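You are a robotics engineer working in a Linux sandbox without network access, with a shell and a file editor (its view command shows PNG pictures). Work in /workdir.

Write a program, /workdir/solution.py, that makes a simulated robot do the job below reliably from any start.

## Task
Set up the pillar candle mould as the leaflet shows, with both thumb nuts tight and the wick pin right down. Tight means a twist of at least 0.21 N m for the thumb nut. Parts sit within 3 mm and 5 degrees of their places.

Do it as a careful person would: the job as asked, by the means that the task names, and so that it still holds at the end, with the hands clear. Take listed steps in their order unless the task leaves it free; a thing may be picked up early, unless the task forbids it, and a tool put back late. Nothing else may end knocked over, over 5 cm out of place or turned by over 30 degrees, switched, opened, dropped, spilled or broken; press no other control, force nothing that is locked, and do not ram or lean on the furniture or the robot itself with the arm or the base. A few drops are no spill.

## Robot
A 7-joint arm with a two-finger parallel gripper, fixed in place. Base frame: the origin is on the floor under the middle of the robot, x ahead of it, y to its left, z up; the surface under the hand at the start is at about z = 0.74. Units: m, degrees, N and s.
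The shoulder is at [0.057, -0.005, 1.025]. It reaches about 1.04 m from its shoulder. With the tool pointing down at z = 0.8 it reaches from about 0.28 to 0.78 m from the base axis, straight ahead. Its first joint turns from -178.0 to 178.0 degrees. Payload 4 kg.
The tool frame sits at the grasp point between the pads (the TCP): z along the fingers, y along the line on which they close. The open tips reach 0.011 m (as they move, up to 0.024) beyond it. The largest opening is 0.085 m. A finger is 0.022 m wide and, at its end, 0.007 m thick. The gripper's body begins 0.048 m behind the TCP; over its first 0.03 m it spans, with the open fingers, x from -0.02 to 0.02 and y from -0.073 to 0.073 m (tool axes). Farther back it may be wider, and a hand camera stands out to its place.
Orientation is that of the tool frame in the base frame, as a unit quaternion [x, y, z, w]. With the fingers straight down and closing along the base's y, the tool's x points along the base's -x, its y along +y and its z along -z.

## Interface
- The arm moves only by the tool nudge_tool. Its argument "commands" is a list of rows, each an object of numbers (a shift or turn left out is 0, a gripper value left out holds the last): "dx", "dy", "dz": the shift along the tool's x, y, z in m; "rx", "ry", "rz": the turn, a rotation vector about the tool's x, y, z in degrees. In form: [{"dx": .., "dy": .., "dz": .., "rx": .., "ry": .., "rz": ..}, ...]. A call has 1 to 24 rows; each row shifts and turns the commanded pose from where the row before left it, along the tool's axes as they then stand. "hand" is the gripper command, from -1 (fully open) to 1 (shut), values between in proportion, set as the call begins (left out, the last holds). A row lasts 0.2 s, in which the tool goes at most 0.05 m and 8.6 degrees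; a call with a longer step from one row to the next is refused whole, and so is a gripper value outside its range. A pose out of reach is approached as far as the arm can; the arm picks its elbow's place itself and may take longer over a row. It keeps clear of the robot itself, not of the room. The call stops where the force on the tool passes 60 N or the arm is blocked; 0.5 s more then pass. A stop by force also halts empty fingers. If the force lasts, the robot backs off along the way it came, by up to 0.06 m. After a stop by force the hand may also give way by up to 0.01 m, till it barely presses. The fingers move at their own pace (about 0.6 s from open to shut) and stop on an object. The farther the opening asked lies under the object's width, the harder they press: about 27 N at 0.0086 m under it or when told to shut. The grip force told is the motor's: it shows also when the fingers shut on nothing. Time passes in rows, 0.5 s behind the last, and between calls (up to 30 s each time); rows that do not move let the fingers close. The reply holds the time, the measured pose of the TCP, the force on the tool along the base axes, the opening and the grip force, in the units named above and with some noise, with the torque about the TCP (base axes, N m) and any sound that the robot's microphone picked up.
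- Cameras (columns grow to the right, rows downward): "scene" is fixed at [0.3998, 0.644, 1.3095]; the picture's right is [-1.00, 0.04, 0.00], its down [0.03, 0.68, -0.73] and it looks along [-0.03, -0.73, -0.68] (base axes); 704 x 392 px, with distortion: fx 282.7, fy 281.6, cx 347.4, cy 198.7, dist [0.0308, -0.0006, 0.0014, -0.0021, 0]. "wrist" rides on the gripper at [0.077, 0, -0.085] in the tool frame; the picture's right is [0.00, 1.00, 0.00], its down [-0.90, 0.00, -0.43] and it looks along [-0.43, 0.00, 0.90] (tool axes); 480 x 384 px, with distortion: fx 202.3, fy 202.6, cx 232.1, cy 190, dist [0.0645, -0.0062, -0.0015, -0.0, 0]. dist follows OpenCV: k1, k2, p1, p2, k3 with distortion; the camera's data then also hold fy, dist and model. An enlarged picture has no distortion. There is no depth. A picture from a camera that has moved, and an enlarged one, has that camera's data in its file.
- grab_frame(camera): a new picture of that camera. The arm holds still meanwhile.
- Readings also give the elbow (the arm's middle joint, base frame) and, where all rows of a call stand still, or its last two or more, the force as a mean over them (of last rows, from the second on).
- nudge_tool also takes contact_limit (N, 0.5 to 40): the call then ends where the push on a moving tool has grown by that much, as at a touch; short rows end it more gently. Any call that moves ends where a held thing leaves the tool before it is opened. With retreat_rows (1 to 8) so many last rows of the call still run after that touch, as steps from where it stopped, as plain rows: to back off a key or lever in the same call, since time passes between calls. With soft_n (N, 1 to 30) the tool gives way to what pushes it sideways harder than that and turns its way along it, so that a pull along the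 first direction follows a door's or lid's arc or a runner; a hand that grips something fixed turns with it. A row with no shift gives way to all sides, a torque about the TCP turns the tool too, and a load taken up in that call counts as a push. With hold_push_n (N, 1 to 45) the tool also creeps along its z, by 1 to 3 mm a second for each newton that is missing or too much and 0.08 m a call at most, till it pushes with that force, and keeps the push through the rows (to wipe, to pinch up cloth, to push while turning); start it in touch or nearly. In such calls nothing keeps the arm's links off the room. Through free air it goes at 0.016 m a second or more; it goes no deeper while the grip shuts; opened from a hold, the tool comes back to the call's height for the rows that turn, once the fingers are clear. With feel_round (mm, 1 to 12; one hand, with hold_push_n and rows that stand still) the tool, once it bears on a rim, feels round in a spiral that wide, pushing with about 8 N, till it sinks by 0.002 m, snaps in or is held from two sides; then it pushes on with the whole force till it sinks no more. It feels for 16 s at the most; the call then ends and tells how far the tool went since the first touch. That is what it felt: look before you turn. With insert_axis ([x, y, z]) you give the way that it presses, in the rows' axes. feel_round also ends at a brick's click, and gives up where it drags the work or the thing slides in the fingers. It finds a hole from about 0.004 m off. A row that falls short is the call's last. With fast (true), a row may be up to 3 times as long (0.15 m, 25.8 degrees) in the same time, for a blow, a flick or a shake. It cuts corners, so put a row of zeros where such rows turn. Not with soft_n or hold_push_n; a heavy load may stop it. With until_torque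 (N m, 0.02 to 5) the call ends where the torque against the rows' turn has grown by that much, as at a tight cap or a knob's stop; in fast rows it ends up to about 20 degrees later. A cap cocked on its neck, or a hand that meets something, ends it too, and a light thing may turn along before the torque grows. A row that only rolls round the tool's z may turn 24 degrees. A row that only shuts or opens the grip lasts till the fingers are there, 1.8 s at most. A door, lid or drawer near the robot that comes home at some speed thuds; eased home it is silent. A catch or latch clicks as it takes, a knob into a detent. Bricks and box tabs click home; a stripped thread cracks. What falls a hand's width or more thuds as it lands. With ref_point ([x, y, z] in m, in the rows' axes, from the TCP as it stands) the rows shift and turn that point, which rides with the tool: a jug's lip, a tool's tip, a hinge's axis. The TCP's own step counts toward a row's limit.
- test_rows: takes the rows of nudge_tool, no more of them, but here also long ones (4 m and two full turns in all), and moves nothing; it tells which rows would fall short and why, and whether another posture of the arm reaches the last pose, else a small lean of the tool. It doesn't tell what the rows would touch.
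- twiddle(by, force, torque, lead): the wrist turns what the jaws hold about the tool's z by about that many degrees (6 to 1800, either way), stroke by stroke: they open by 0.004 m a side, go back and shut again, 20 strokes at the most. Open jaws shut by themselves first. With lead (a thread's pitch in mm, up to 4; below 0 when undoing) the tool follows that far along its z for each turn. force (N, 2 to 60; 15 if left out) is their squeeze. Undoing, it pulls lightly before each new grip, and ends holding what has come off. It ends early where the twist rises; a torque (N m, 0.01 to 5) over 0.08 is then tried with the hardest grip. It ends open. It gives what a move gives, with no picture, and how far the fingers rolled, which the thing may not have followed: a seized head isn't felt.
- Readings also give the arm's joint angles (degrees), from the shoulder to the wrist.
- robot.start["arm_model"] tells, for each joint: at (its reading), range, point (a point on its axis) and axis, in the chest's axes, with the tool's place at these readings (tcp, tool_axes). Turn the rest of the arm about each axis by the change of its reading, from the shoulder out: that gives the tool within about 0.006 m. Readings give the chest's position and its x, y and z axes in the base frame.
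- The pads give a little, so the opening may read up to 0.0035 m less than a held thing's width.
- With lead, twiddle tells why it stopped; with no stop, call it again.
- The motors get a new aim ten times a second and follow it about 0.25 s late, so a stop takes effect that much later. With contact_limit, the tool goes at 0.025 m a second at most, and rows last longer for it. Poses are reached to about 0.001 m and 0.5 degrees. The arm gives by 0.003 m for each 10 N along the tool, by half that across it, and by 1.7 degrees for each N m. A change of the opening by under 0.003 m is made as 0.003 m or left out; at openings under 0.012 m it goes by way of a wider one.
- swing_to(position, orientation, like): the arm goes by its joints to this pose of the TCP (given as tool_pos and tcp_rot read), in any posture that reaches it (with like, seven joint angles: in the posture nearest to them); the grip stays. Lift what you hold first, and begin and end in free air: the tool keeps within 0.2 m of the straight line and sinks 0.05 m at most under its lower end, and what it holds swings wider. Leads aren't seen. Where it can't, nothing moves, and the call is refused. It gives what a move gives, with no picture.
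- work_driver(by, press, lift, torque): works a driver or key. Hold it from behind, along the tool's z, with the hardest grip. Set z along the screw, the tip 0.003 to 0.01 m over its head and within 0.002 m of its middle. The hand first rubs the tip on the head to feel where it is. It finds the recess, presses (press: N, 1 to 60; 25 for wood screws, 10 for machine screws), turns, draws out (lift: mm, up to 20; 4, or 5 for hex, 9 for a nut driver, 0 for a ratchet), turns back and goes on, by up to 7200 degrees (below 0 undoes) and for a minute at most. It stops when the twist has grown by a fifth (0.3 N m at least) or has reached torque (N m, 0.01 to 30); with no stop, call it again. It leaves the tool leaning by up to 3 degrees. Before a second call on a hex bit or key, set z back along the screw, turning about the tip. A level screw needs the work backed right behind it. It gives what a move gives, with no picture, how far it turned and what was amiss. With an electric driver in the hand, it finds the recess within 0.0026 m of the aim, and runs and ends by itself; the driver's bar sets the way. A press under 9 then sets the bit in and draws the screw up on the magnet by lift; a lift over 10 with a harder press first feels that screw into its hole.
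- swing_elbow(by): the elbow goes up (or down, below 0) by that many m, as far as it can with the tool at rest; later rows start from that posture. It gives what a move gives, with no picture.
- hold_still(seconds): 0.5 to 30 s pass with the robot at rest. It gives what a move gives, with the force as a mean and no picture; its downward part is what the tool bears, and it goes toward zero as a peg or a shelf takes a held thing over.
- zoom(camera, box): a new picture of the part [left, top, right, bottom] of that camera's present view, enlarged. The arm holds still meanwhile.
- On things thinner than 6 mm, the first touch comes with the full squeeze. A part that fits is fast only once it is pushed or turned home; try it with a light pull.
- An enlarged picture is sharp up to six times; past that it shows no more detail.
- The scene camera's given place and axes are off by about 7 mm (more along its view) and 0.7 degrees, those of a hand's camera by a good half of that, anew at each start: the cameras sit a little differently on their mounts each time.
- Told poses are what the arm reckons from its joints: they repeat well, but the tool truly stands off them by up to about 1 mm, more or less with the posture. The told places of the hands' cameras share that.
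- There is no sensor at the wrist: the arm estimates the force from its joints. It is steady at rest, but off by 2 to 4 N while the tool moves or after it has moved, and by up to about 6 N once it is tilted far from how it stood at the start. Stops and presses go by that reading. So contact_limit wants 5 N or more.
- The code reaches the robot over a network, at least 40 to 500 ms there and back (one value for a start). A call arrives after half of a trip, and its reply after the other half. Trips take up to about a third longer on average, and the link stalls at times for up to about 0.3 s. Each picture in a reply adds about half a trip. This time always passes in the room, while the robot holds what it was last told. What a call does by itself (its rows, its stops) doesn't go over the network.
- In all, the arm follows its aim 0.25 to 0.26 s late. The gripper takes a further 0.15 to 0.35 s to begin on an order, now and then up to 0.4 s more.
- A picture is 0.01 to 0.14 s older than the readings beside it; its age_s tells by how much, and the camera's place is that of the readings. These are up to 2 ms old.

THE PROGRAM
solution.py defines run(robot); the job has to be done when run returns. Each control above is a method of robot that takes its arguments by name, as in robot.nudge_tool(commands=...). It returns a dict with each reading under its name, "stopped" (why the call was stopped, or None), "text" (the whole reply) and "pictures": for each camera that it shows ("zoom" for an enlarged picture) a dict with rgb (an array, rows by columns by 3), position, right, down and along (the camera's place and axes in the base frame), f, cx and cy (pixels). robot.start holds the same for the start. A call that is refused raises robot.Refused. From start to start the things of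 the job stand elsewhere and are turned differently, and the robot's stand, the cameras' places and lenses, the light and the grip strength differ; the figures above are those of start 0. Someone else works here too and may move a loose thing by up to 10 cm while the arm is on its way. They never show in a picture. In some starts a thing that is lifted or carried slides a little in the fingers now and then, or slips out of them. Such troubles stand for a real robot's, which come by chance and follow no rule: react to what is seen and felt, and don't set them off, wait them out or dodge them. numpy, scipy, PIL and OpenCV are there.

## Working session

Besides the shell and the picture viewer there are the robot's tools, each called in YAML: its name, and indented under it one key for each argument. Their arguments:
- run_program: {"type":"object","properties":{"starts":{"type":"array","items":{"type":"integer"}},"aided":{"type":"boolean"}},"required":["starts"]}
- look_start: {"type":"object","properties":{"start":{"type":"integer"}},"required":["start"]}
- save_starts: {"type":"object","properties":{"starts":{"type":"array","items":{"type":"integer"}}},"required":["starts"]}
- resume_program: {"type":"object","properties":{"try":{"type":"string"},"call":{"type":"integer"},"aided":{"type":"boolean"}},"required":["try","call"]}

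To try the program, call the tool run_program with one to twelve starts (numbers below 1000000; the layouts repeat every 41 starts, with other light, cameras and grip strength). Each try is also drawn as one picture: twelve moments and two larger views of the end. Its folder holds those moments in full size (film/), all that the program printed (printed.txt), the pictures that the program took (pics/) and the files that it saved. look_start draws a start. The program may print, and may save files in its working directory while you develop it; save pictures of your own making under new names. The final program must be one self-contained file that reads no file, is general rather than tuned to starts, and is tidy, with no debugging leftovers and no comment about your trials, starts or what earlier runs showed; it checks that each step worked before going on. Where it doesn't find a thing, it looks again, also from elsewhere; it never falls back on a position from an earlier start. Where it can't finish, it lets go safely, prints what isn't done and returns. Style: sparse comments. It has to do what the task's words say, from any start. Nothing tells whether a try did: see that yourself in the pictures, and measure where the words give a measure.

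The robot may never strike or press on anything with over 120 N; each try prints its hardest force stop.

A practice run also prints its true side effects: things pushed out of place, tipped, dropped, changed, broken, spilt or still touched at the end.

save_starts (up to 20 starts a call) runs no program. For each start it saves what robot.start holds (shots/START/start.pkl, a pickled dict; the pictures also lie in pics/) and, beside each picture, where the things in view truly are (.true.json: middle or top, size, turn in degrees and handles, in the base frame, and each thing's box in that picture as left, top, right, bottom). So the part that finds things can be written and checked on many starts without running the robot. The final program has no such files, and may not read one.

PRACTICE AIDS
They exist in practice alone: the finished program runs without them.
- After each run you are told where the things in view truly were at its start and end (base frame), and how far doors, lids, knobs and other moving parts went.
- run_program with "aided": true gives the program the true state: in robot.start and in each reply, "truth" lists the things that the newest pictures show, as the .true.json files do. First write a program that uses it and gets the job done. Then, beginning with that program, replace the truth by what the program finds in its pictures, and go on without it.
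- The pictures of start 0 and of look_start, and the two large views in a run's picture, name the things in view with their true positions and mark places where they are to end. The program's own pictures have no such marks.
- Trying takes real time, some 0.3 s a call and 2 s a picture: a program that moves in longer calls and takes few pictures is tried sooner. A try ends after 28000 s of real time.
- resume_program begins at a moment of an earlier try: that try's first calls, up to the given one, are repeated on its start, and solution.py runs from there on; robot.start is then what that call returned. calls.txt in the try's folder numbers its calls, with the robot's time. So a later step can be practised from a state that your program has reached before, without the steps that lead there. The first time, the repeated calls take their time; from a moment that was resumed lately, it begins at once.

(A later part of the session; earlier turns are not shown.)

View /workdir/dev/v.png

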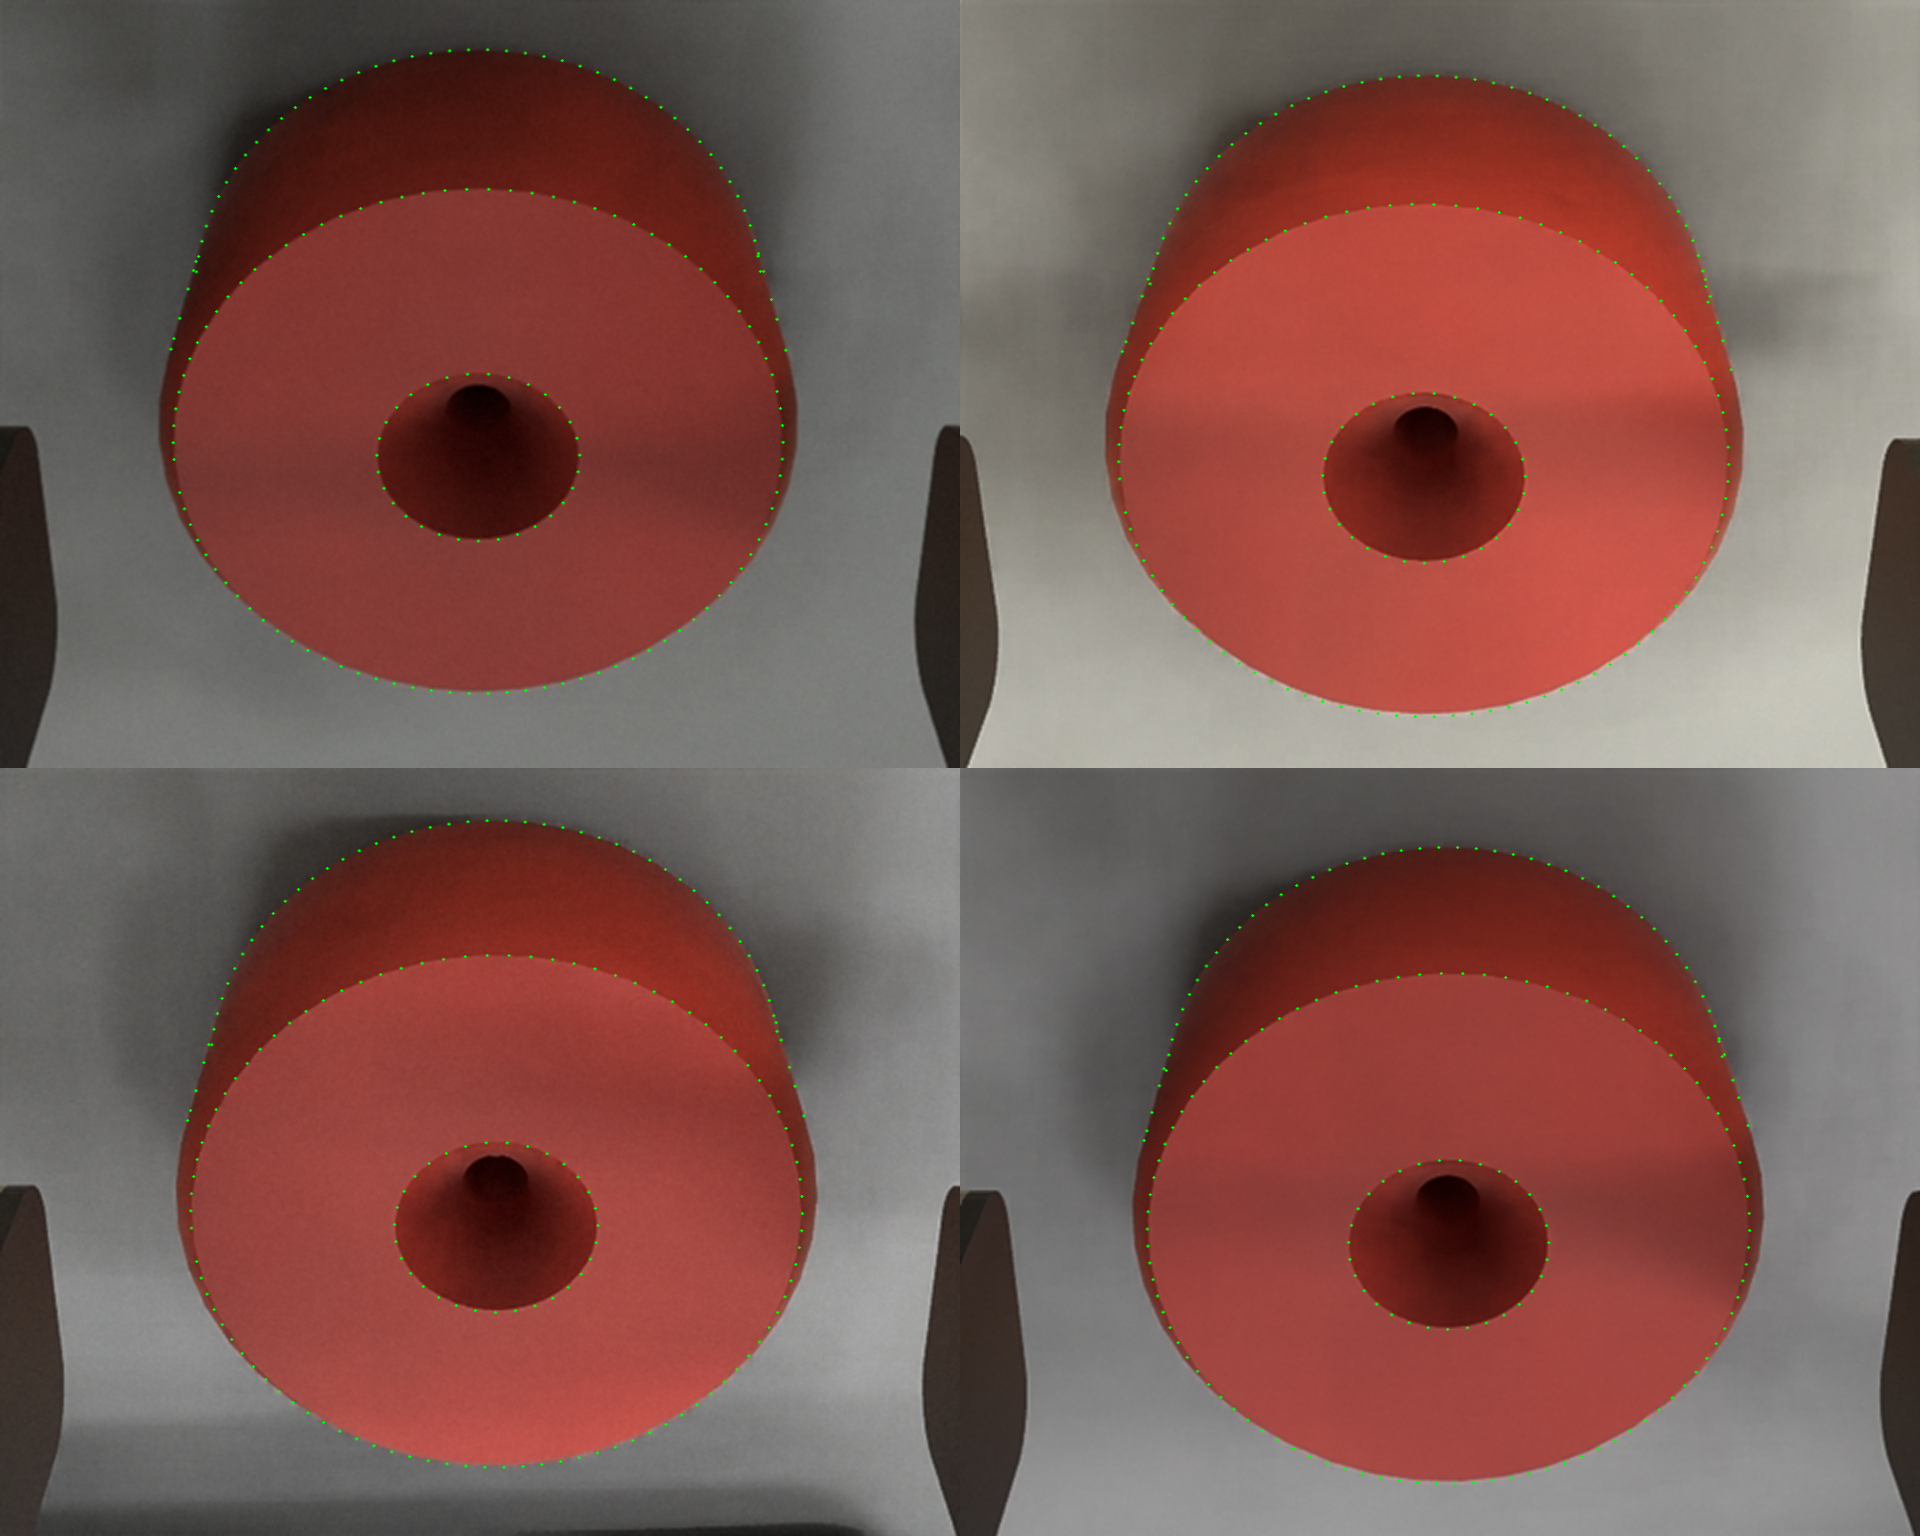

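```bash
cd /workdir && ls -la . src dev bak && wc -l src/*.py && cat build.sh && cat src/10_geom.py src/20_parts.py
```

```text
.:
total 120
drwxr-xr-x 10 agent agent  4096 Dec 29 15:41 .
drwxr-xr-x 22 root  root   4096 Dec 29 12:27 ..
-rw-r--r--  1 agent agent    45 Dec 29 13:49 .gitignore
drwxr-xr-x  2 agent agent  4096 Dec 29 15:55 __pycache__
drwxr-xr-x  4 agent agent  4096 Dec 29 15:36 bak
-rwxr-xr-x  1 agent agent   472 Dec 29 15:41 build.sh
drwxr-xr-x  2 agent agent  4096 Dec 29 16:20 dev
drwxr-xr-x  2 agent agent  4096 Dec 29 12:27 pics
drwxr-xr-x 29 agent agent  4096 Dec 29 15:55 runs
drwxr-xr-x 22 agent agent  4096 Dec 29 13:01 shots
-rw-r--r--  1 agent agent 73654 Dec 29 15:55 solution.py
drwxr-xr-x  2 agent agent  4096 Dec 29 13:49 src
drwxr-xr-x  3 agent agent  4096 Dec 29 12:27 start0

bak:
total 16
drwxr-xr-x  4 agent agent 4096 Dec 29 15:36 .
drwxr-xr-x 10 agent agent 4096 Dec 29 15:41 ..
drwxr-xr-x  2 agent agent 4096 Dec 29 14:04 src_a
drwxr-xr-x  2 agent agent 4096 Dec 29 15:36 src_b

dev:
total 10468
drwxr-xr-x  2 agent agent    4096 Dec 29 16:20 .
drwxr-xr-x 10 agent agent    4096 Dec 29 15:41 ..
-rw-r--r--  1 agent agent    3634 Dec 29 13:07 base.py
-rw-r--r--  1 agent agent    1994 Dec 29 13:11 cal0.py
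-rw-r--r--  1 agent agent    1039 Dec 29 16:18 calls.py
-rw-r--r--  1 agent agent    1969 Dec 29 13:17 det.py
-rw-r--r--  1 agent agent    3791 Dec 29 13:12 dims.py
-rw-r--r--  1 agent agent    4123 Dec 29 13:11 ef.py
-rw-r--r--  1 agent agent    1232 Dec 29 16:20 ft.py
-rw-r--r--  1 agent agent    2618 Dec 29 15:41 hooks.py
-rw-r--r--  1 agent agent    1737 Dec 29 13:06 lay.py
-rw-r--r--  1 agent agent 2487118 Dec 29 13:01 m0.png
-rw-r--r--  1 agent agent 2402767 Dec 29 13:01 m12.png
-rw-r--r--  1 agent agent  712579 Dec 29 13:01 m18.png
-rw-r--r--  1 agent agent 2614779 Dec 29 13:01 m6.png
-rw-r--r--  1 agent agent     888 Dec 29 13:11 meas.py
-rw-r--r--  1 agent agent     881 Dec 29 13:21 mm.py
-rw-r--r--  1 agent agent    1035 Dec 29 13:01 mont.py
-rw-r--r--  1 agent agent     730 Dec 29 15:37 mosaic.py
-rw-r--r--  1 agent agent     176 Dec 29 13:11 mount0.npy
-rw-r--r--  1 agent agent     176 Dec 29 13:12 mount0b.npy
-rw-r--r--  1 agent agent    1808 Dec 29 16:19 quant.py
-rw-r--r--  1 agent agent    1192 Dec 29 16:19 quant2.py
-rw-r--r--  1 agent agent    1740 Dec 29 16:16 replay.py
-rw-r--r--  1 agent agent     933 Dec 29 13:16 rp.py
-rw-r--r--  1 agent agent     537 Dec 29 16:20 t1.py
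-rw-r--r--  1 agent agent    1019 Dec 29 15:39 t_leaf.py
-rw-r--r--  1 agent agent    2967 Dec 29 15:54 t_plan.py
-rw-r--r--  1 agent agent     546 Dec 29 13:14 t_survey.py
-rw-r--r--  1 agent agent     893 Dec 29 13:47 tune.py
-rw-r--r--  1 agent agent 2376058 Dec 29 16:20 v.png
-rw-r--r--  1 agent agent    1024 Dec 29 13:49 wrap.py

src:
total 88
drwxr-xr-x  2 agent agent  4096 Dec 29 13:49 .
drwxr-xr-x 10 agent agent  4096 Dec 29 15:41 ..
-rw-r--r--  1 agent agent  2565 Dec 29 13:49 10_geom.py
-rw-r--r--  1 agent agent 10432 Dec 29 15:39 20_parts.py
-rw-r--r--  1 agent agent 15246 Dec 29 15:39 30_vision.py
-rw-r--r--  1 agent agent  6298 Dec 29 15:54 50_plan.py
-rw-r--r--  1 agent agent  2849 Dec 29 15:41 55_bench.py
-rw-r--r--  1 agent agent  5828 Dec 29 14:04 58_arm.py
-rw-r--r--  1 agent agent  7064 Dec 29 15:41 60_eyes.py
-rw-r--r--  1 agent agent 19730 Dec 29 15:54 70_job.py
  107 src/10_geom.py
  267 src/20_parts.py
  287 src/30_vision.py
  132 src/50_plan.py
   71 src/55_bench.py
  132 src/58_arm.py
  147 src/60_eyes.py
  430 src/70_job.py
 1573 total
#!/bin/bash
# build.sh final | build.sh [extra.py] | build.sh resume RUNDIR CALL [extra.py]
cd /workdir
if [ "$1" = final ]; then cat src/*.py | grep -v '#DEV' > solution.py
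elif [ "$1" = resume ]; then (cat src/[1-3]*.py dev/hooks.py src/[4-9]*.py $4; echo; echo "STATE=($3,'$(base64 -w0 $2/state$(printf %03d $3).pkl)')"; cat dev/wrap.py) > solution.py
else cat src/[1-3]*.py dev/hooks.py src/[4-9]*.py $1 dev/wrap.py > solution.py; fi
python3 -m py_compile solution.py
"""Assembles the pillar candle mould: plug, halves, clips, collar, bridge, thumb nuts, wick pin.

Parts are found by fitting their edges to pictures of the wrist camera. Poses are 4x4 matrices in the base
frame; lengths are in m and angles in degrees, except in the part drawings, which are in mm.
"""
import copy
import functools
import itertools

import cv2
import numpy as np
from scipy.ndimage import gaussian_filter1d
from scipy.spatial import cKDTree
from scipy.spatial.transform import Rotation

MM = 0.001
TABLE = 0.74
SHOULDER = np.array([0.06, 0.0, 1.025])
WRIST_TO_TCP = 0.309
FULL_OPENING = 0.085


def shift(x=0.0, y=0.0, z=0.0):
    T = np.eye(4)
    T[:3, 3] = x, y, z
    return T


def turn(axis, angle):
    T = np.eye(4)
    T[:3, :3] = Rotation.from_euler(axis, angle, degrees=True).as_matrix()
    return T


def twists(deltas):
    """Poses from rows of (shift, rotation vector in radians)."""
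    deltas = np.atleast_2d(deltas)
    T = np.tile(np.eye(4), (len(deltas), 1, 1))
    T[:, :3, :3] = Rotation.from_rotvec(deltas[:, 3:]).as_matrix()
    T[:, :3, 3] = deltas[:, :3]
    return T


def inv(T):
    return np.linalg.inv(T)


def apply(T, points):
    return points @ T[:3, :3].T + T[:3, 3]


def norm(v):
    return np.linalg.norm(v, axis=-1)


def wrap(angle):
    return (angle + 180) % 360 - 180


def heading(T):
    return np.degrees(np.arctan2(T[1, 0], T[0, 0]))


def lean(T):
    return np.degrees(np.arccos(min(1.0, abs(T[2, 2]))))


def angle_between(A, B):
    return np.degrees(Rotation.from_matrix(A[:3, :3].T @ B[:3, :3]).magnitude())


def apart(A, B):
    return norm(A[:2, 3] - B[:2, 3])


def azimuth(point):
    return np.degrees(np.arctan2(point[1] - SHOULDER[1], point[0] - SHOULDER[0]))


def raised(T, by):
    return shift(z=by) @ T


def hand_down(point, yaw):
    """Tool pose with the fingers straight down and the camera's side towards yaw."""
    return shift(*point) @ turn('z', yaw) @ turn('x', 180)


def roll(tool):
    """How far the camera's side is turned from pointing away from the robot: about the last joint's angle."""
    upright = Rotation.align_vectors([[0, 0, -1]], [tool[:3, 2]])[0].apply(tool[:3, 0])
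    return wrap(np.degrees(np.arctan2(upright[1], upright[0])) - azimuth(wrist(tool)))


def wrist(tool):
    return tool[:3, 3] - WRIST_TO_TCP * tool[:3, 2]


def stretch(tool):
    return norm(wrist(tool) - SHOULDER)


def tip_reach(opening):
    """How far the fingertips stand beyond the TCP at an opening."""
    return np.sqrt(0.05715 ** 2 - (opening / 2 - 0.005) ** 2) - 0.0321


class Shape:
    """A drawing of a part: edges to look for, and solids that hide things or are in the way."""

    def __init__(self, name, spacing=1.5, colour=None, levels=(), period=360):
        self.name, self.spacing, self.colour, self.period = name, spacing, colour, period
        self.levels = [z * MM for z in levels]
        self.points, self.tangents, self.face = (np.zeros((0, 3)) for _ in range(3))
        self.barrels, self.boxes, self.tubes = [], [], []

    def add(self, points, tangents):
        self.points = np.vstack([self.points, points * MM])
        self.tangents = np.vstack([self.tangents, tangents])

    def spread(self, length):
        count = max(2, int(round(length / self.spacing)))
        return (np.arange(count) + 0.5) / count

    def line(self, a, b):
        a, b = np.array(a, float), np.array(b, float)
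        parts = self.spread(norm(b - a))
        self.add(a + np.outer(parts, b - a), np.tile((b - a) / norm(b - a), (len(parts), 1)))

    def arc(self, radius, z, x=0, span=(0, 360)):
        first, last = np.radians(span)
        a = first + (last - first) * self.spread(max(radius, 5) * (last - first))
        self.add(np.c_[x + radius * np.cos(a), radius * np.sin(a), z + 0 * a], np.c_[-np.sin(a), np.cos(a), 0 * a])

    def barrel(self, radius, low, high, x=0):
        """An upright cylinder whose outline is an edge."""
        self.barrels.append((radius * MM, (low + (high - low) * self.spread(high - low)) * MM, x * MM))

    def box(self, xs, ys, zs):
        limits = np.array([xs, ys, zs]) * MM
        self.boxes.append((limits.mean(1), abs(limits[:, 1] - limits[:, 0]) / 2))

    def tube(self, inner, outer, low, high, x=0, half=False):
        self.tubes.append((inner * MM, outer * MM, low * MM, high * MM, x * MM, half))

    def paint(self, points):
        self.face = np.vstack([self.face, np.array(points) * MM])

    def paint_ring(self, radius, z, span=(0, 360)):
        self.paint([(radius * np.cos(a), radius * np.sin(a), z) for a in np.radians(np.linspace(*span, 17)[1:])])

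    def edges(self, eye):
        points, tangents = [self.points], [self.tangents]
        for radius, heights, x in self.barrels:
            away = np.hypot(eye[0] - x, eye[1])
            for side in (-1, 1) if away > 1.5 * radius else ():
                a = np.arctan2(eye[1], eye[0] - x) + side * np.arccos(radius / away)
                points.append(np.c_[0 * heights + x + radius * np.cos(a), 0 * heights + radius * np.sin(a), heights])
                tangents.append(np.tile([0.0, 0, 1], (len(heights), 1)))
        return np.vstack(points), np.vstack(tangents)

    def distance(self, P):
        """Signed distance from the solids."""
        def outside(*excess):
            return np.sqrt(sum(np.maximum(e, 0) ** 2 for e in excess)) + np.minimum(np.maximum.reduce(excess), 0)
        x, y, z = P[..., 0], P[..., 1], P[..., 2]
        nearest = np.full(x.shape, np.inf)
        for middle, half in self.boxes:
            nearest = np.minimum(nearest, outside(*(abs(c - m) - h for c, m, h in zip((x, y, z), middle, half))))
        for inner, outer, low, high, x0, half in self.tubes:
            r = np.hypot(x - x0, y)
            excess = [np.maximum(r - outer, inner - r if inner else -1), np.maximum(z - high, low - z)]
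            nearest = np.minimum(nearest, outside(*excess, *([x0 - x] if half else [])))
        return nearest

    def skin(self):
        """Points spread over the solids' surfaces, for clearance checks."""
        if not hasattr(self, 'cloud'):
            def steps(low, high):
                return np.linspace(low, high, int((high - low) / 0.006) + 2)
            cloud = []
            for middle, half in self.boxes:
                grid = np.array(list(itertools.product(*(steps(-h, h) for h in half))))
                cloud += list(middle + grid[(abs(grid) > half - 1e-6).any(1)])
            for inner, outer, low, high, x0, half in self.tubes:
                angles = steps(-np.pi * outer, np.pi * outer) / outer / (2 if half else 1)
                rings = [(outer, z) for z in steps(low, high)] + [(inner, low), (inner, high)]
                cloud += [(x0 + r * np.cos(a), r * np.sin(a), z) for r, z in rings for a in angles]
            self.cloud = np.array(cloud)
        return self.cloud


def draw_foot():
    s = Shape('foot', 2.0, colour=(-0.13, -0.02, 0.15), levels=(15.4, 26), period=180)
    for k in (-1, 1):
        s.line((k * 79.8, -45, 15.4), (k * 79.8, 45, 15.4))
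        s.line((-70, k * 54.9, 15.4), (70, k * 54.9, 15.4))
        for radius in (30.1, 32.5):
            s.arc(radius, 26, span=(k * 90 + 11, k * 90 + 169))
        s.arc(3, 140, x=k * 60)
        s.barrel(3.95, 70, 136, x=k * 60)
        s.tube(0, 4, 16, 139, x=k * 60)
    s.box((-79.5, 79.5), (-54.5, 54.5), (0, 15.4))
    s.tube(29.5, 32.5, 16, 25.8)
    s.paint([(x, y, 15.4) for x in (-65, -45, 45, 65) for y in (-40, -20, 20, 40)])
    return s


def draw_plug():
    s = Shape('plug', colour=(1.15, -0.1, 0.45), levels=(22,), period=0)
    s.arc(7.5, 22)
    s.arc(22.5, 22)
    s.arc(23.9, 0.8)
    s.barrel(23.9, 3, 19)
    s.tube(0, 23.9, 0.8, 20.5)
    s.tube(0, 22.5, 0, 21.8)
    s.paint_ring(15, 22)
    return s


def draw_half():
    """The origin is on the mould's axis; the wall bulges towards x."""
    s = Shape('half', colour=(0, 0, 0.25), levels=(79.8,))
    for outer, inner, z in ((27.45, 25.2, 79.8), (27.8, 24.5, 0)):
        s.arc(outer, z, span=(-82, 82))
        s.arc(inner, z, span=(-88, 88))
    for k in (-1, 1):
        s.spacing = 1.0
        s.line((0.25, k * 26, 79.8), (0.25, k * 37.5, 79.8))
        s.line((2.8, k * 28, 79.8), (2.8, k * 37.5, 79.8))
        for x in (1.2, 3.75):
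            s.line((x, k * 39.1, 79.8), (x, k * 40.9, 79.8))
        s.line((1.3, k * 41, 79.8), (3.6, k * 41, 79.8))
        s.spacing = 1.5
        s.line((0.25, k * 25, 0), (0.25, k * 41.5, 0))
        s.line((2.8, k * 28.5, 0), (2.8, k * 37.5, 0))
        s.spacing = 2.5
        for x, y in ((0.25, 24.5), (0.25, 42.05), (5.1, 42.05), (5.1, 37.85)):
            s.line((x, k * y, 3), (x, k * y, 73))
        s.box((0.25, 2.8), (k * 26, k * 41), (0, 79.8))
        s.box((0.25, 5.1), (k * 37.85, k * 42.05), (0, 75))
    s.tube(24.5, 27.6, 0, 78, half=True)
    s.tube(25.2, 27.45, 70, 79.8, half=True)
    s.paint_ring(26.3, 79.8, span=(-80, 80))
    return s


def draw_clip():
    """The slot opens towards -y."""
    s = Shape('clip', 1.0, colour=(0.7, -0.7, 0.4), levels=(59.7,))
    for z in (0.3, 59.7):
        s.line((-8.4, 6.2, z), (8.4, 6.2, z))
        s.line((-5.3, 2.7, z), (5.3, 2.7, z))
        for k in (-1, 1):
            s.line((k * 8.9, -5.7, z), (k * 8.9, 5.7, z))
            s.line((k * 8.4, -6.2, z), (k * 4.2, -6.2, z))
            s.line((k * 5.75, 2.3, z), (k * 5.75, -2.5, z))
            s.line((k * 3.75, -5.8, z), (k * 3.75, -3.2, z))
    s.spacing = 2.5
    s.box((-8.9, 8.9), (2.7, 6.2), (0.3, 59.7))
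    for k in (-1, 1):
        for x, y in ((8.8, 6.1), (8.8, -6.1), (3.8, -6.1)):
            s.line((k * x, y, 2), (k * x, y, 58))
        s.box((k * 5.75, k * 8.9), (-6.2, 6.2), (0.3, 59.7))
        s.box((k * 3.75, k * 8.9), (-6.2, -2.9), (0.3, 59.7))
        s.paint([(k * 7.3, y, 59.7) for y in (-4, -1, 2, 4.5)] + [(k * x, 4.5, 59.7) for x in (1.5, 4.5)])
    return s


def draw_collar():
    s = Shape('collar', colour=(0.2, -1.2, 0.55), levels=(21,), period=0)
    s.arc(28.5, 21)
    s.arc(24.9, 21)
    s.arc(28.5, 6)
    s.barrel(28.5, 7, 20)
    s.tube(24.9, 28.5, 6, 21)
    s.tube(21.5, 24.5, 0, 7)
    s.paint_ring(26.7, 21)
    return s


def draw_bridge():
    s = Shape('bridge', colour=(0, 0.02, 0.2), levels=(11.5, 22), period=180)
    s.arc(8, 21.8)
    s.arc(4.5, 21.8)
    for k in (-1, 1):
        s.arc(5.6, 11.7, x=k * 60)
        for z in (0.5, 11.5):
            s.line((k * 74.8, -7, z), (k * 74.8, 7, z))
            s.line((-70, k * 11, z), (70, k * 11, z))
        s.paint([(k * x, y, 11.5) for x in (18, 28, 38, 48) for y in (-5, 5)])
    s.box((-74.5, 74.5), (-11, 11), (0.5, 11.5))
    s.tube(0, 8, 11, 21.8)
    return s


def draw_nut():
    s = Shape('nut', 1.0, colour=(0.22, -0.95, 0.75), levels=(17,), period=0)
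    s.arc(14.5, 17)
    s.arc(4.3, 17)
    s.tube(4.3, 14.5, 5, 17)
    s.tube(4.3, 9, 0, 5)
    s.paint_ring(9.5, 17)
    return s


def draw_pin():
    """The origin is at the tip."""
    s = Shape('pin', 1.0, colour=(0.38, -0.3, 0.25), levels=(126.3, 128.5), period=0)
    s.arc(7, 128.5)
    s.arc(9, 126.3)
    s.arc(9, 110.3)
    s.barrel(9, 112, 125)
    s.spacing = 2.0
    s.barrel(1.95, 3, 106)
    s.tube(0, 9, 110.3, 126.3)
    s.tube(0, 7, 108.5, 128.3)
    s.tube(0, 2, 0, 108.5)
    s.paint_ring(4, 128.5)
    return s


def draw_block():
    s = Shape('block', 2.0, colour=(0.24, -0.35, 0.22), levels=(39.5,), period=90)
    for k in (-1, 1):
        s.line((k * 29.8, -25, 39.5), (k * 29.8, 25, 39.5))
        s.line((-25, k * 29.8, 39.5), (25, k * 29.8, 39.5))
    s.arc(3, 39.5)
    s.box((-29.5, 29.5), (-29.5, 29.5), (0, 39.5))
    s.paint_ring(18, 39.5)
    return s


def draw_leaflet():
    """The origin is in the middle of the lower edge."""
    s = Shape('leaflet')
    s.box((0, 2), (-220, 220), (0, 305))
    return s


def draw_hand(opening):
    return gripper_shape(round(opening, 3))


@functools.lru_cache(maxsize=None)
def gripper_shape(opening):
    """The gripper, in the tool's axes."""
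    s = Shape('hand')
    gap, tip = opening / 2 / MM, tip_reach(opening) / MM
    for k in (-1, 1):
        s.box((-11, 11), (k * gap, k * (gap + 8)), (tip - 20, tip))
        s.box((-11, 11), (k * gap, k * (gap + 13)), (tip - 38, tip - 20))
        s.box((-14, 14), (k * gap, k * (gap + 27)), (tip - 55, tip - 38))
        s.box((-19.5, 19.5), (k * min(gap + 3, 12), k * (gap + 27)), (-48, tip - 47))
    s.box((-20, 20), (-73, 73), (-78, -48))
    s.tube(0, 40, -125, -72)
    s.tube(0, 48, -320, -125)
    return s


def draw_fittings():
    s = Shape('fittings')
    s.box((60, 105), (-17, 17), (-125, -76))
    s.box((35, 90), (-10, 10), (-130, -103))
    s.box((35, 92), (-47, 47), (-165, -126))
    s.box((-64, -35), (-22, 22), (-138, -88))
    return s


FOOT, PLUG, HALF, CLIP, COLLAR = draw_foot(), draw_plug(), draw_half(), draw_clip(), draw_collar()
BRIDGE, NUT, PIN, BLOCK = draw_bridge(), draw_nut(), draw_pin(), draw_block()
LEAFLET, FITTINGS = draw_leaflet(), draw_fittings()
```

```bash
cd /workdir && cat src/30_vision.py
```

```text
class View:
    """A picture with its camera; mount corrects the camera's told place (shift and turn in its own axes)."""

    def __init__(self, picture, tool, opening, mount):
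        self.image = picture['rgb'].astype(np.float32)
        self.size = np.array(self.image.shape[1::-1])
        self.focal, self.centre = picture['f'], np.array([picture['cx'], picture['cy']])
        u, _, vt = np.linalg.svd(np.array([picture['right'], picture['down'], picture['along']]).T)
        self.told = shift(*picture['position'])
        self.told[:3, :3] = u @ vt
        self.tool, self.hand = tool, draw_hand(opening)
        self.fields = {}
        self.mount(mount)

    def mount(self, correction):
        camera = self.told @ twists(correction)[0]
        self.eye, self.axes = camera[:3, 3], camera[:3, :3]

    def project(self, P):
        d = (P - self.eye) @ self.axes
        return self.focal * d[..., :2] / np.maximum(d[..., 2:], 1e-3) + self.centre

    def shows(self, pixels, border=3):
        return ((pixels > border) & (pixels < self.size - 1 - border)).all(-1)

    def pixel_size(self, point):
        return max((point - self.eye) @ self.axes[:, 2], 0.02) / self.focal

    def field(self, scale):
        """Edge directions as doubled-angle vectors of length up to 1, in the picture shrunk by scale."""
        if scale not in self.fields:
            image = cv2.resize(self.image, None, fx=1 / scale, fy=1 / scale, interpolation=cv2.INTER_AREA)
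            self.fields[scale] = edge_field(image)
        return self.fields[scale]

    def chroma(self):
        """Logarithms of red and blue over green, with the colour cast taken off."""
        logs = np.log(cv2.GaussianBlur(self.image, (0, 0), 0.8) + 6)
        chroma = logs[..., [0, 2]] - logs[..., 1:2]
        grey = chroma[(norm(chroma) < 0.12) & (logs[..., 1] > 4.2)]
        return chroma - (np.median(grey, 0) if len(grey) > 2000 else 0)


def sample(image, pixels):
    flat = pixels.reshape(-1, pixels.shape[-2], 2).astype(np.float32)
    values = cv2.remap(image, flat, None, cv2.INTER_LINEAR, borderMode=cv2.BORDER_CONSTANT)
    return values.reshape(pixels.shape[:-1] + image.shape[2:])


def edge_field(image):
    smooth = cv2.GaussianBlur(image, (0, 0), 0.7)
    gx, gy = (cv2.Sobel(smooth, cv2.CV_32F, *order) / 8 for order in ((1, 0), (0, 1)))
    power = (gx * gx + gy * gy).mean(-1)
    field = np.stack([(gx * gx - gy * gy).mean(-1), 2 * (gx * gy).mean(-1)], -1)
    return cv2.GaussianBlur(field / (power + 12)[..., None], (0, 0), 0.7)


def doubled_normals(directions):
    x, y = directions[..., 0], directions[..., 1]
    return np.stack([y * y - x * x, -2 * x * y], -1) / (x * x + y * y + 1e-18)[..., None]


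def likeness(chroma, shape):
    return np.exp(-(norm(chroma - np.float32(shape.colour[:2])) / shape.colour[2]) ** 4)


def visible_edges(shape, pose, view, others=()):
    """The edge points and tangents, in the part's axes, that nothing known hides; foreshortened edges are thinned."""
    eye = apply(inv(pose), view.eye)
    points, tangents = shape.edges(eye)
    rays = (eye - points) / norm(eye - points)[:, None]
    broadside = norm(np.cross(rays, tangents))
    keep = view.shows(view.project(apply(pose, points))) & (broadside > 0.2 + 0.65 * (np.arange(len(points)) * 0.618 % 1))
    depths = np.r_[1.2:12:1.2, 12:60:2, 60:300:3] * MM
    margins = 0.35 * np.gradient(depths)
    for solid, place, margin in [(shape, pose, -0.3 * MM), (view.hand, view.tool, MM)] + [(s, T, margins) for s, T in others]:
        along = points[keep, None] + rays[keep, None] * np.minimum(depths, norm(eye - points[keep])[:, None])[..., None]
        keep[keep] = (solid.distance(apply(inv(place) @ pose, along)) > margin).all(1)
    return points[keep], tangents[keep]


def nearest_edges(view, points, tangents, reach):
    """For projected edge points: where the picture has an edge within reach pixels, its normal, and if it has."""
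    pixels = view.project(points)
    along = view.project(points + 1e-4 * tangents) - pixels
    along /= norm(along)[:, None] + 1e-12
    normals = along[:, ::-1] * [-1, 1]
    offsets = np.arange(-reach - 3, reach + 3.1, 0.5)
    line = pixels[:, None] + normals[:, None] * offsets[:, None]
    profiles = [sample(view.image, line + side * along[:, None]) for side in (-1.5, 0, 1.5)]
    slope = 2 * norm(gaussian_filter1d(sum(profiles) / 3, 1.6, axis=1, order=1))
    sideways = gaussian_filter1d(norm(profiles[2] - profiles[0]) / 3, 1.6, axis=1)
    peak = (slope >= np.roll(slope, 1, 1)) & (slope > np.roll(slope, -1, 1)) & (slope > 3) & (slope > 1.8 * sideways)
    merit = np.sqrt(slope) * np.exp(-(offsets / reach) ** 2) * (peak & (abs(offsets) <= reach) & view.shows(line, 2))
    best, rows = np.clip(merit.argmax(1), 1, len(offsets) - 2), np.arange(len(points))
    a, b, c = (slope[rows, best + k] for k in (-1, 0, 1))
    found = offsets[best] + 0.5 * np.clip(0.5 * (a - c) / (a - 2 * b + c - 1e-9), -1, 1)
    return pixels + normals * found[:, None], normals, merit.max(1) > 0


def descend(residuals, x, sigma, softness):
    """Robust Gauss-Newton steps; sigma is how far each unknown is expected to lie from zero."""
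    free = np.flatnonzero(sigma)
    for _ in range(3):
        r = residuals(x)
        J = np.stack([(residuals(x + 1e-3 * sigma * (np.arange(len(x)) == i)) - r) / 1e-3 for i in free], 1)
        weights = 0.3 / (1 + (r / softness) ** 2)
        step = np.linalg.solve(J.T @ (J * weights[:, None]) + np.eye(len(free)), J.T @ (weights * r) + x[free] / sigma[free])
        x = x.copy()
        x[free] -= step * sigma[free]
    return x


class Fit:
    """Fits a part to views. span is how far it may lie from the guess: mm along and degrees about the axes of pivot."""

    def __init__(self, shape, guess, views, span, others=(), pivot=None):
        self.shape, self.guess, self.views, self.others = shape, guess, views, others
        self.pivot = guess if pivot is None else pivot
        self.span = np.r_[np.array(span[:3]) * MM, np.radians(span[3:])]
        self.quality, self.count, self.pose = 0.0, 0, guess
        edges = self.edges(guess)
        if sum(len(points) for _, points, _ in edges) >= 20:
            scale, starts = self.search(edges)
            self.quality, self.count, self.pose = max((self.refine(x, scale) for x in starts), key=lambda r: r[0])

    def poses(self, deltas):
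        return self.pivot @ twists(deltas) @ inv(self.pivot) @ self.guess

    def edges(self, pose):
        edges = [(view, *visible_edges(self.shape, pose, view, self.others)) for view in self.views]
        return [entry for entry in edges if len(entry[1])]

    def search(self, edges):
        local = apply(inv(self.pivot) @ self.guess, np.vstack([points for _, points, _ in edges]))
        levers = np.r_[1, 1, 1, [np.sqrt((np.delete(local, i, 1) ** 2).sum(1).mean()) for i in range(3)]]
        pixel = np.median([view.pixel_size(apply(self.guess, points.mean(0))) for view, points, _ in edges])
        for scale in (1, 1.5, 2, 3, 4, 6, 8, 12):
            counts = np.round(self.span * levers / (1.8 * pixel * scale)).astype(int)
            if np.prod(2 * counts + 1) <= 5000:
                break
        grid = np.array(list(itertools.product(*(np.linspace(-s, s, 2 * n + 1) if n else [0] for s, n in zip(self.span, counts)))))
        poses, scores = self.poses(grid), 0
        stride = 1 + len(local) // 250
        for view, points, tangents in edges:
            both = np.stack([points[::stride], points[::stride] + 1e-4 * tangents[::stride]])
            pixels, ahead = view.project(both[:, None] @ poses[:, :3, :3].transpose(0, 2, 1) + poses[:, None, :3, 3])
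            found = sample(view.field(scale), (pixels + 0.5) / scale - 0.5)
            scores = scores + (found * doubled_normals(ahead - pixels)).sum((1, 2))
        starts = []
        for _ in range(3):
            starts.append(grid[scores.argmax()])
            scores[norm((grid - starts[-1]) * levers) < 3.2 * pixel * scale] = -np.inf
            if not np.isfinite(scores).any():
                break
        if self.shape is HALF and self.span[5] > 0.03:
            # One edge of a thin flange is easily taken for the other.
            starts += [starts[0] + [0, 0, 0, 0, 0, a] for a in (-0.06, 0.06)]
        return scale, starts

    def refine(self, x, scale):
        for index, reach in enumerate((2 * scale + 2, scale + 2, 3, 2.5)):
            pose = self.poses(x)[0]
            if index % 2 == 0:
                edges = self.edges(pose)
            if not edges:
                return 0.0, 0, self.guess
            seen = [nearest_edges(view, apply(pose, points), tangents @ pose[:3, :3].T, reach)
                    for view, points, tangents in edges]

            def residuals(delta):
                T = self.poses(delta)[0]
                return np.concatenate([((view.project(apply(T, points)) - at) * normals).sum(1)[ok]
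                                       for (view, points, _), (at, normals, ok) in zip(edges, seen)])
            x = descend(residuals, x, self.span / 2, max(0.6, reach / 4))
        count = sum(len(points) for _, points, _ in edges)
        return np.exp(-(residuals(x) / 1.5) ** 2).sum() / max(count, 20), count, self.poses(x)[0]


def calibrate(foot, views, mount):
    """Finds the camera's correction from views of the foot; returns it, the foot's pose and the share of edges met."""
    sigma = np.r_[[5 * MM] * 3, [0.008] * 3, 0.01, 0.01, 0, 0, 0, 0.05]
    x = np.r_[mount, np.zeros(6)]

    def place(values):
        for view in views:
            view.mount(values[:6])
        return foot @ twists(values[6:])[0]
    alone = [Fit(FOOT, place(x), [view], (10, 10, 0, 0, 0, 3)).pose for view in views]
    for reach in (2.5, 2.5, 4, 3, 2.5):
        poses = alone or [place(x)] * len(views)
        edges = [visible_edges(FOOT, T, view) for T, view in zip(poses, views)]
        seen = [nearest_edges(view, apply(T, points), tangents @ T[:3, :3].T, reach)
                for T, view, (points, tangents) in zip(poses, views, edges)]

        def residuals(values):
            T = place(values)
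            return np.concatenate([((view.project(apply(T, points)) - at) * normals).sum(1)[ok]
                                   for view, (points, _), (at, normals, ok) in zip(views, edges, seen)])
        for softness in (20, 4, 1) if alone else (0.7,):
            x = descend(residuals, x, sigma, softness)
        alone = None
    quality = np.exp(-(residuals(x) / 1.5) ** 2).sum() / sum(len(points) for points, _ in edges)
    return x[:6], place(x), quality


class Plan:
    """Views merged into plans of the table at the heights of the parts' tops."""

    STEP = 1.25 * MM

    def __init__(self, views, low, high):
        self.views, self.low, self.layers = views, np.array(low), {}
        xs, ys = (np.arange(a, b, self.STEP) for a, b in zip(low, high))
        self.grid = np.stack(np.meshgrid(xs, ys), -1)
        self.chromas = [view.chroma() for view in views]

    def layer(self, z):
        if z not in self.layers:
            points = np.dstack([self.grid, np.full(self.grid.shape[:2], TABLE + z)])
            field, count, chromas = np.zeros(self.grid.shape, np.float32), np.zeros(self.grid.shape[:2], np.float32), []
            for view, chroma in zip(self.views, self.chromas):
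                coarse = view.shows(view.project(points[::8, ::8]), -20)
                if not coarse.any():
                    continue
                window = tuple(slice(8 * max(i.min() - 1, 0), 8 * i.max() + 9) for i in np.nonzero(coarse))
                pixels = view.project(points[window])
                inside = cv2.erode(view.shows(pixels, 1).astype(np.float32), np.ones((7, 7)))
                field[window] += edge_field(sample(cv2.GaussianBlur(view.image, (0, 0), 0.6), pixels)) * inside[..., None]
                count[window] += inside
                chromas.append((window, inside, sample(chroma, pixels)))
            self.layers[z] = field / (count + 0.3)[..., None], count, chromas
        return self.layers[z]

    def stamp(self, points, values, radius):
        """A template with the values at the points."""
        image = np.zeros((2 * radius + 1, 2 * radius + 1) + values.shape[1:], np.float32)
        cells = np.round(points[:, :2] / self.STEP).astype(int) + radius
        np.add.at(image, (cells[:, 1], cells[:, 0]), values)
        return image

    def leaflet(self):
        """The leaflet's pose; its lower edge is the longest step from the table up to white."""
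        points = np.dstack([self.grid, np.full(self.grid.shape[:2], TABLE)])[:, self.grid[0, :, 0] > 0.55]
        step, count = 0, 0.1
        for view in self.views:
            grey = np.log(cv2.GaussianBlur(view.image, (0, 0), 2).mean(-1) + 6)
            near, far = (view.project(points + [x, 0, 0]) for x in (-0.005, 0.005))
            inside = view.shows(near) & view.shows(far)
            step, count = step + np.clip(sample(grey, far) - sample(grey, near), -0.25, 0.25) * inside, count + inside
        line = np.outer(np.arange(-0.21, 0.21, self.STEP), [0, 1, 0])
        scores = {yaw: cv2.filter2D(np.float32(step / count), -1, self.stamp(apply(turn('z', yaw), line), np.ones(len(line)), 170),
                                    borderType=cv2.BORDER_CONSTANT) for yaw in range(-30, 31)}
        yaw = max(scores, key=lambda a: scores[a].max())
        return shift(*points.reshape(-1, 3)[scores[yaw].argmax()]) @ turn('z', yaw) @ turn('y', 30)

    def candidates(self, shape, number, height=0.0):
        """The likeliest upright poses of a part, best first."""
        radius = int(norm(shape.points[:, :2]).max() / self.STEP) + 2
        level = abs(shape.tangents[:, 2]) < 0.1
        groups = [(z + height, level & (abs(shape.points[:, 2] - z) < 0.4 * MM)) for z in shape.levels]
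        total = sum(chosen.sum() for _, chosen in groups)
        _, count, chromas = self.layer(groups[0][0])
        tint = np.zeros_like(count)
        for window, inside, chroma in chromas:
            tint[window] += likeness(chroma, shape) * inside
        tint /= np.maximum(count, 1)
        best, yaws = np.full(count.shape, -1.0, np.float32), np.zeros(count.shape, np.float32)
        for yaw in np.arange(0, max(shape.period, 1), min(20, 200 / radius)):
            R = turn('z', yaw)
            score = 0
            for z, chosen in groups:
                template = self.stamp(apply(R, shape.points[chosen]), doubled_normals(apply(R, shape.tangents[chosen])), radius)
                for channel in range(2):
                    score += cv2.filter2D(self.layer(z)[0][..., channel], -1, template[..., channel]) / total
            template = self.stamp(apply(R, shape.face), np.ones(len(shape.face)) / len(shape.face), radius)
            score = score * (0.1 + cv2.filter2D(tint, -1, template))
            yaws[score > best] = yaw
            best = np.maximum(best, score)
        poses = []
        for _ in range(number):
            cell = np.unravel_index(best.argmax(), best.shape)
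            poses.append((best[cell], shift(*self.grid[cell], TABLE + height) @ turn('z', yaws[cell])))
            best[norm(self.grid - self.grid[cell]) < 0.018] = -1
        return poses
```

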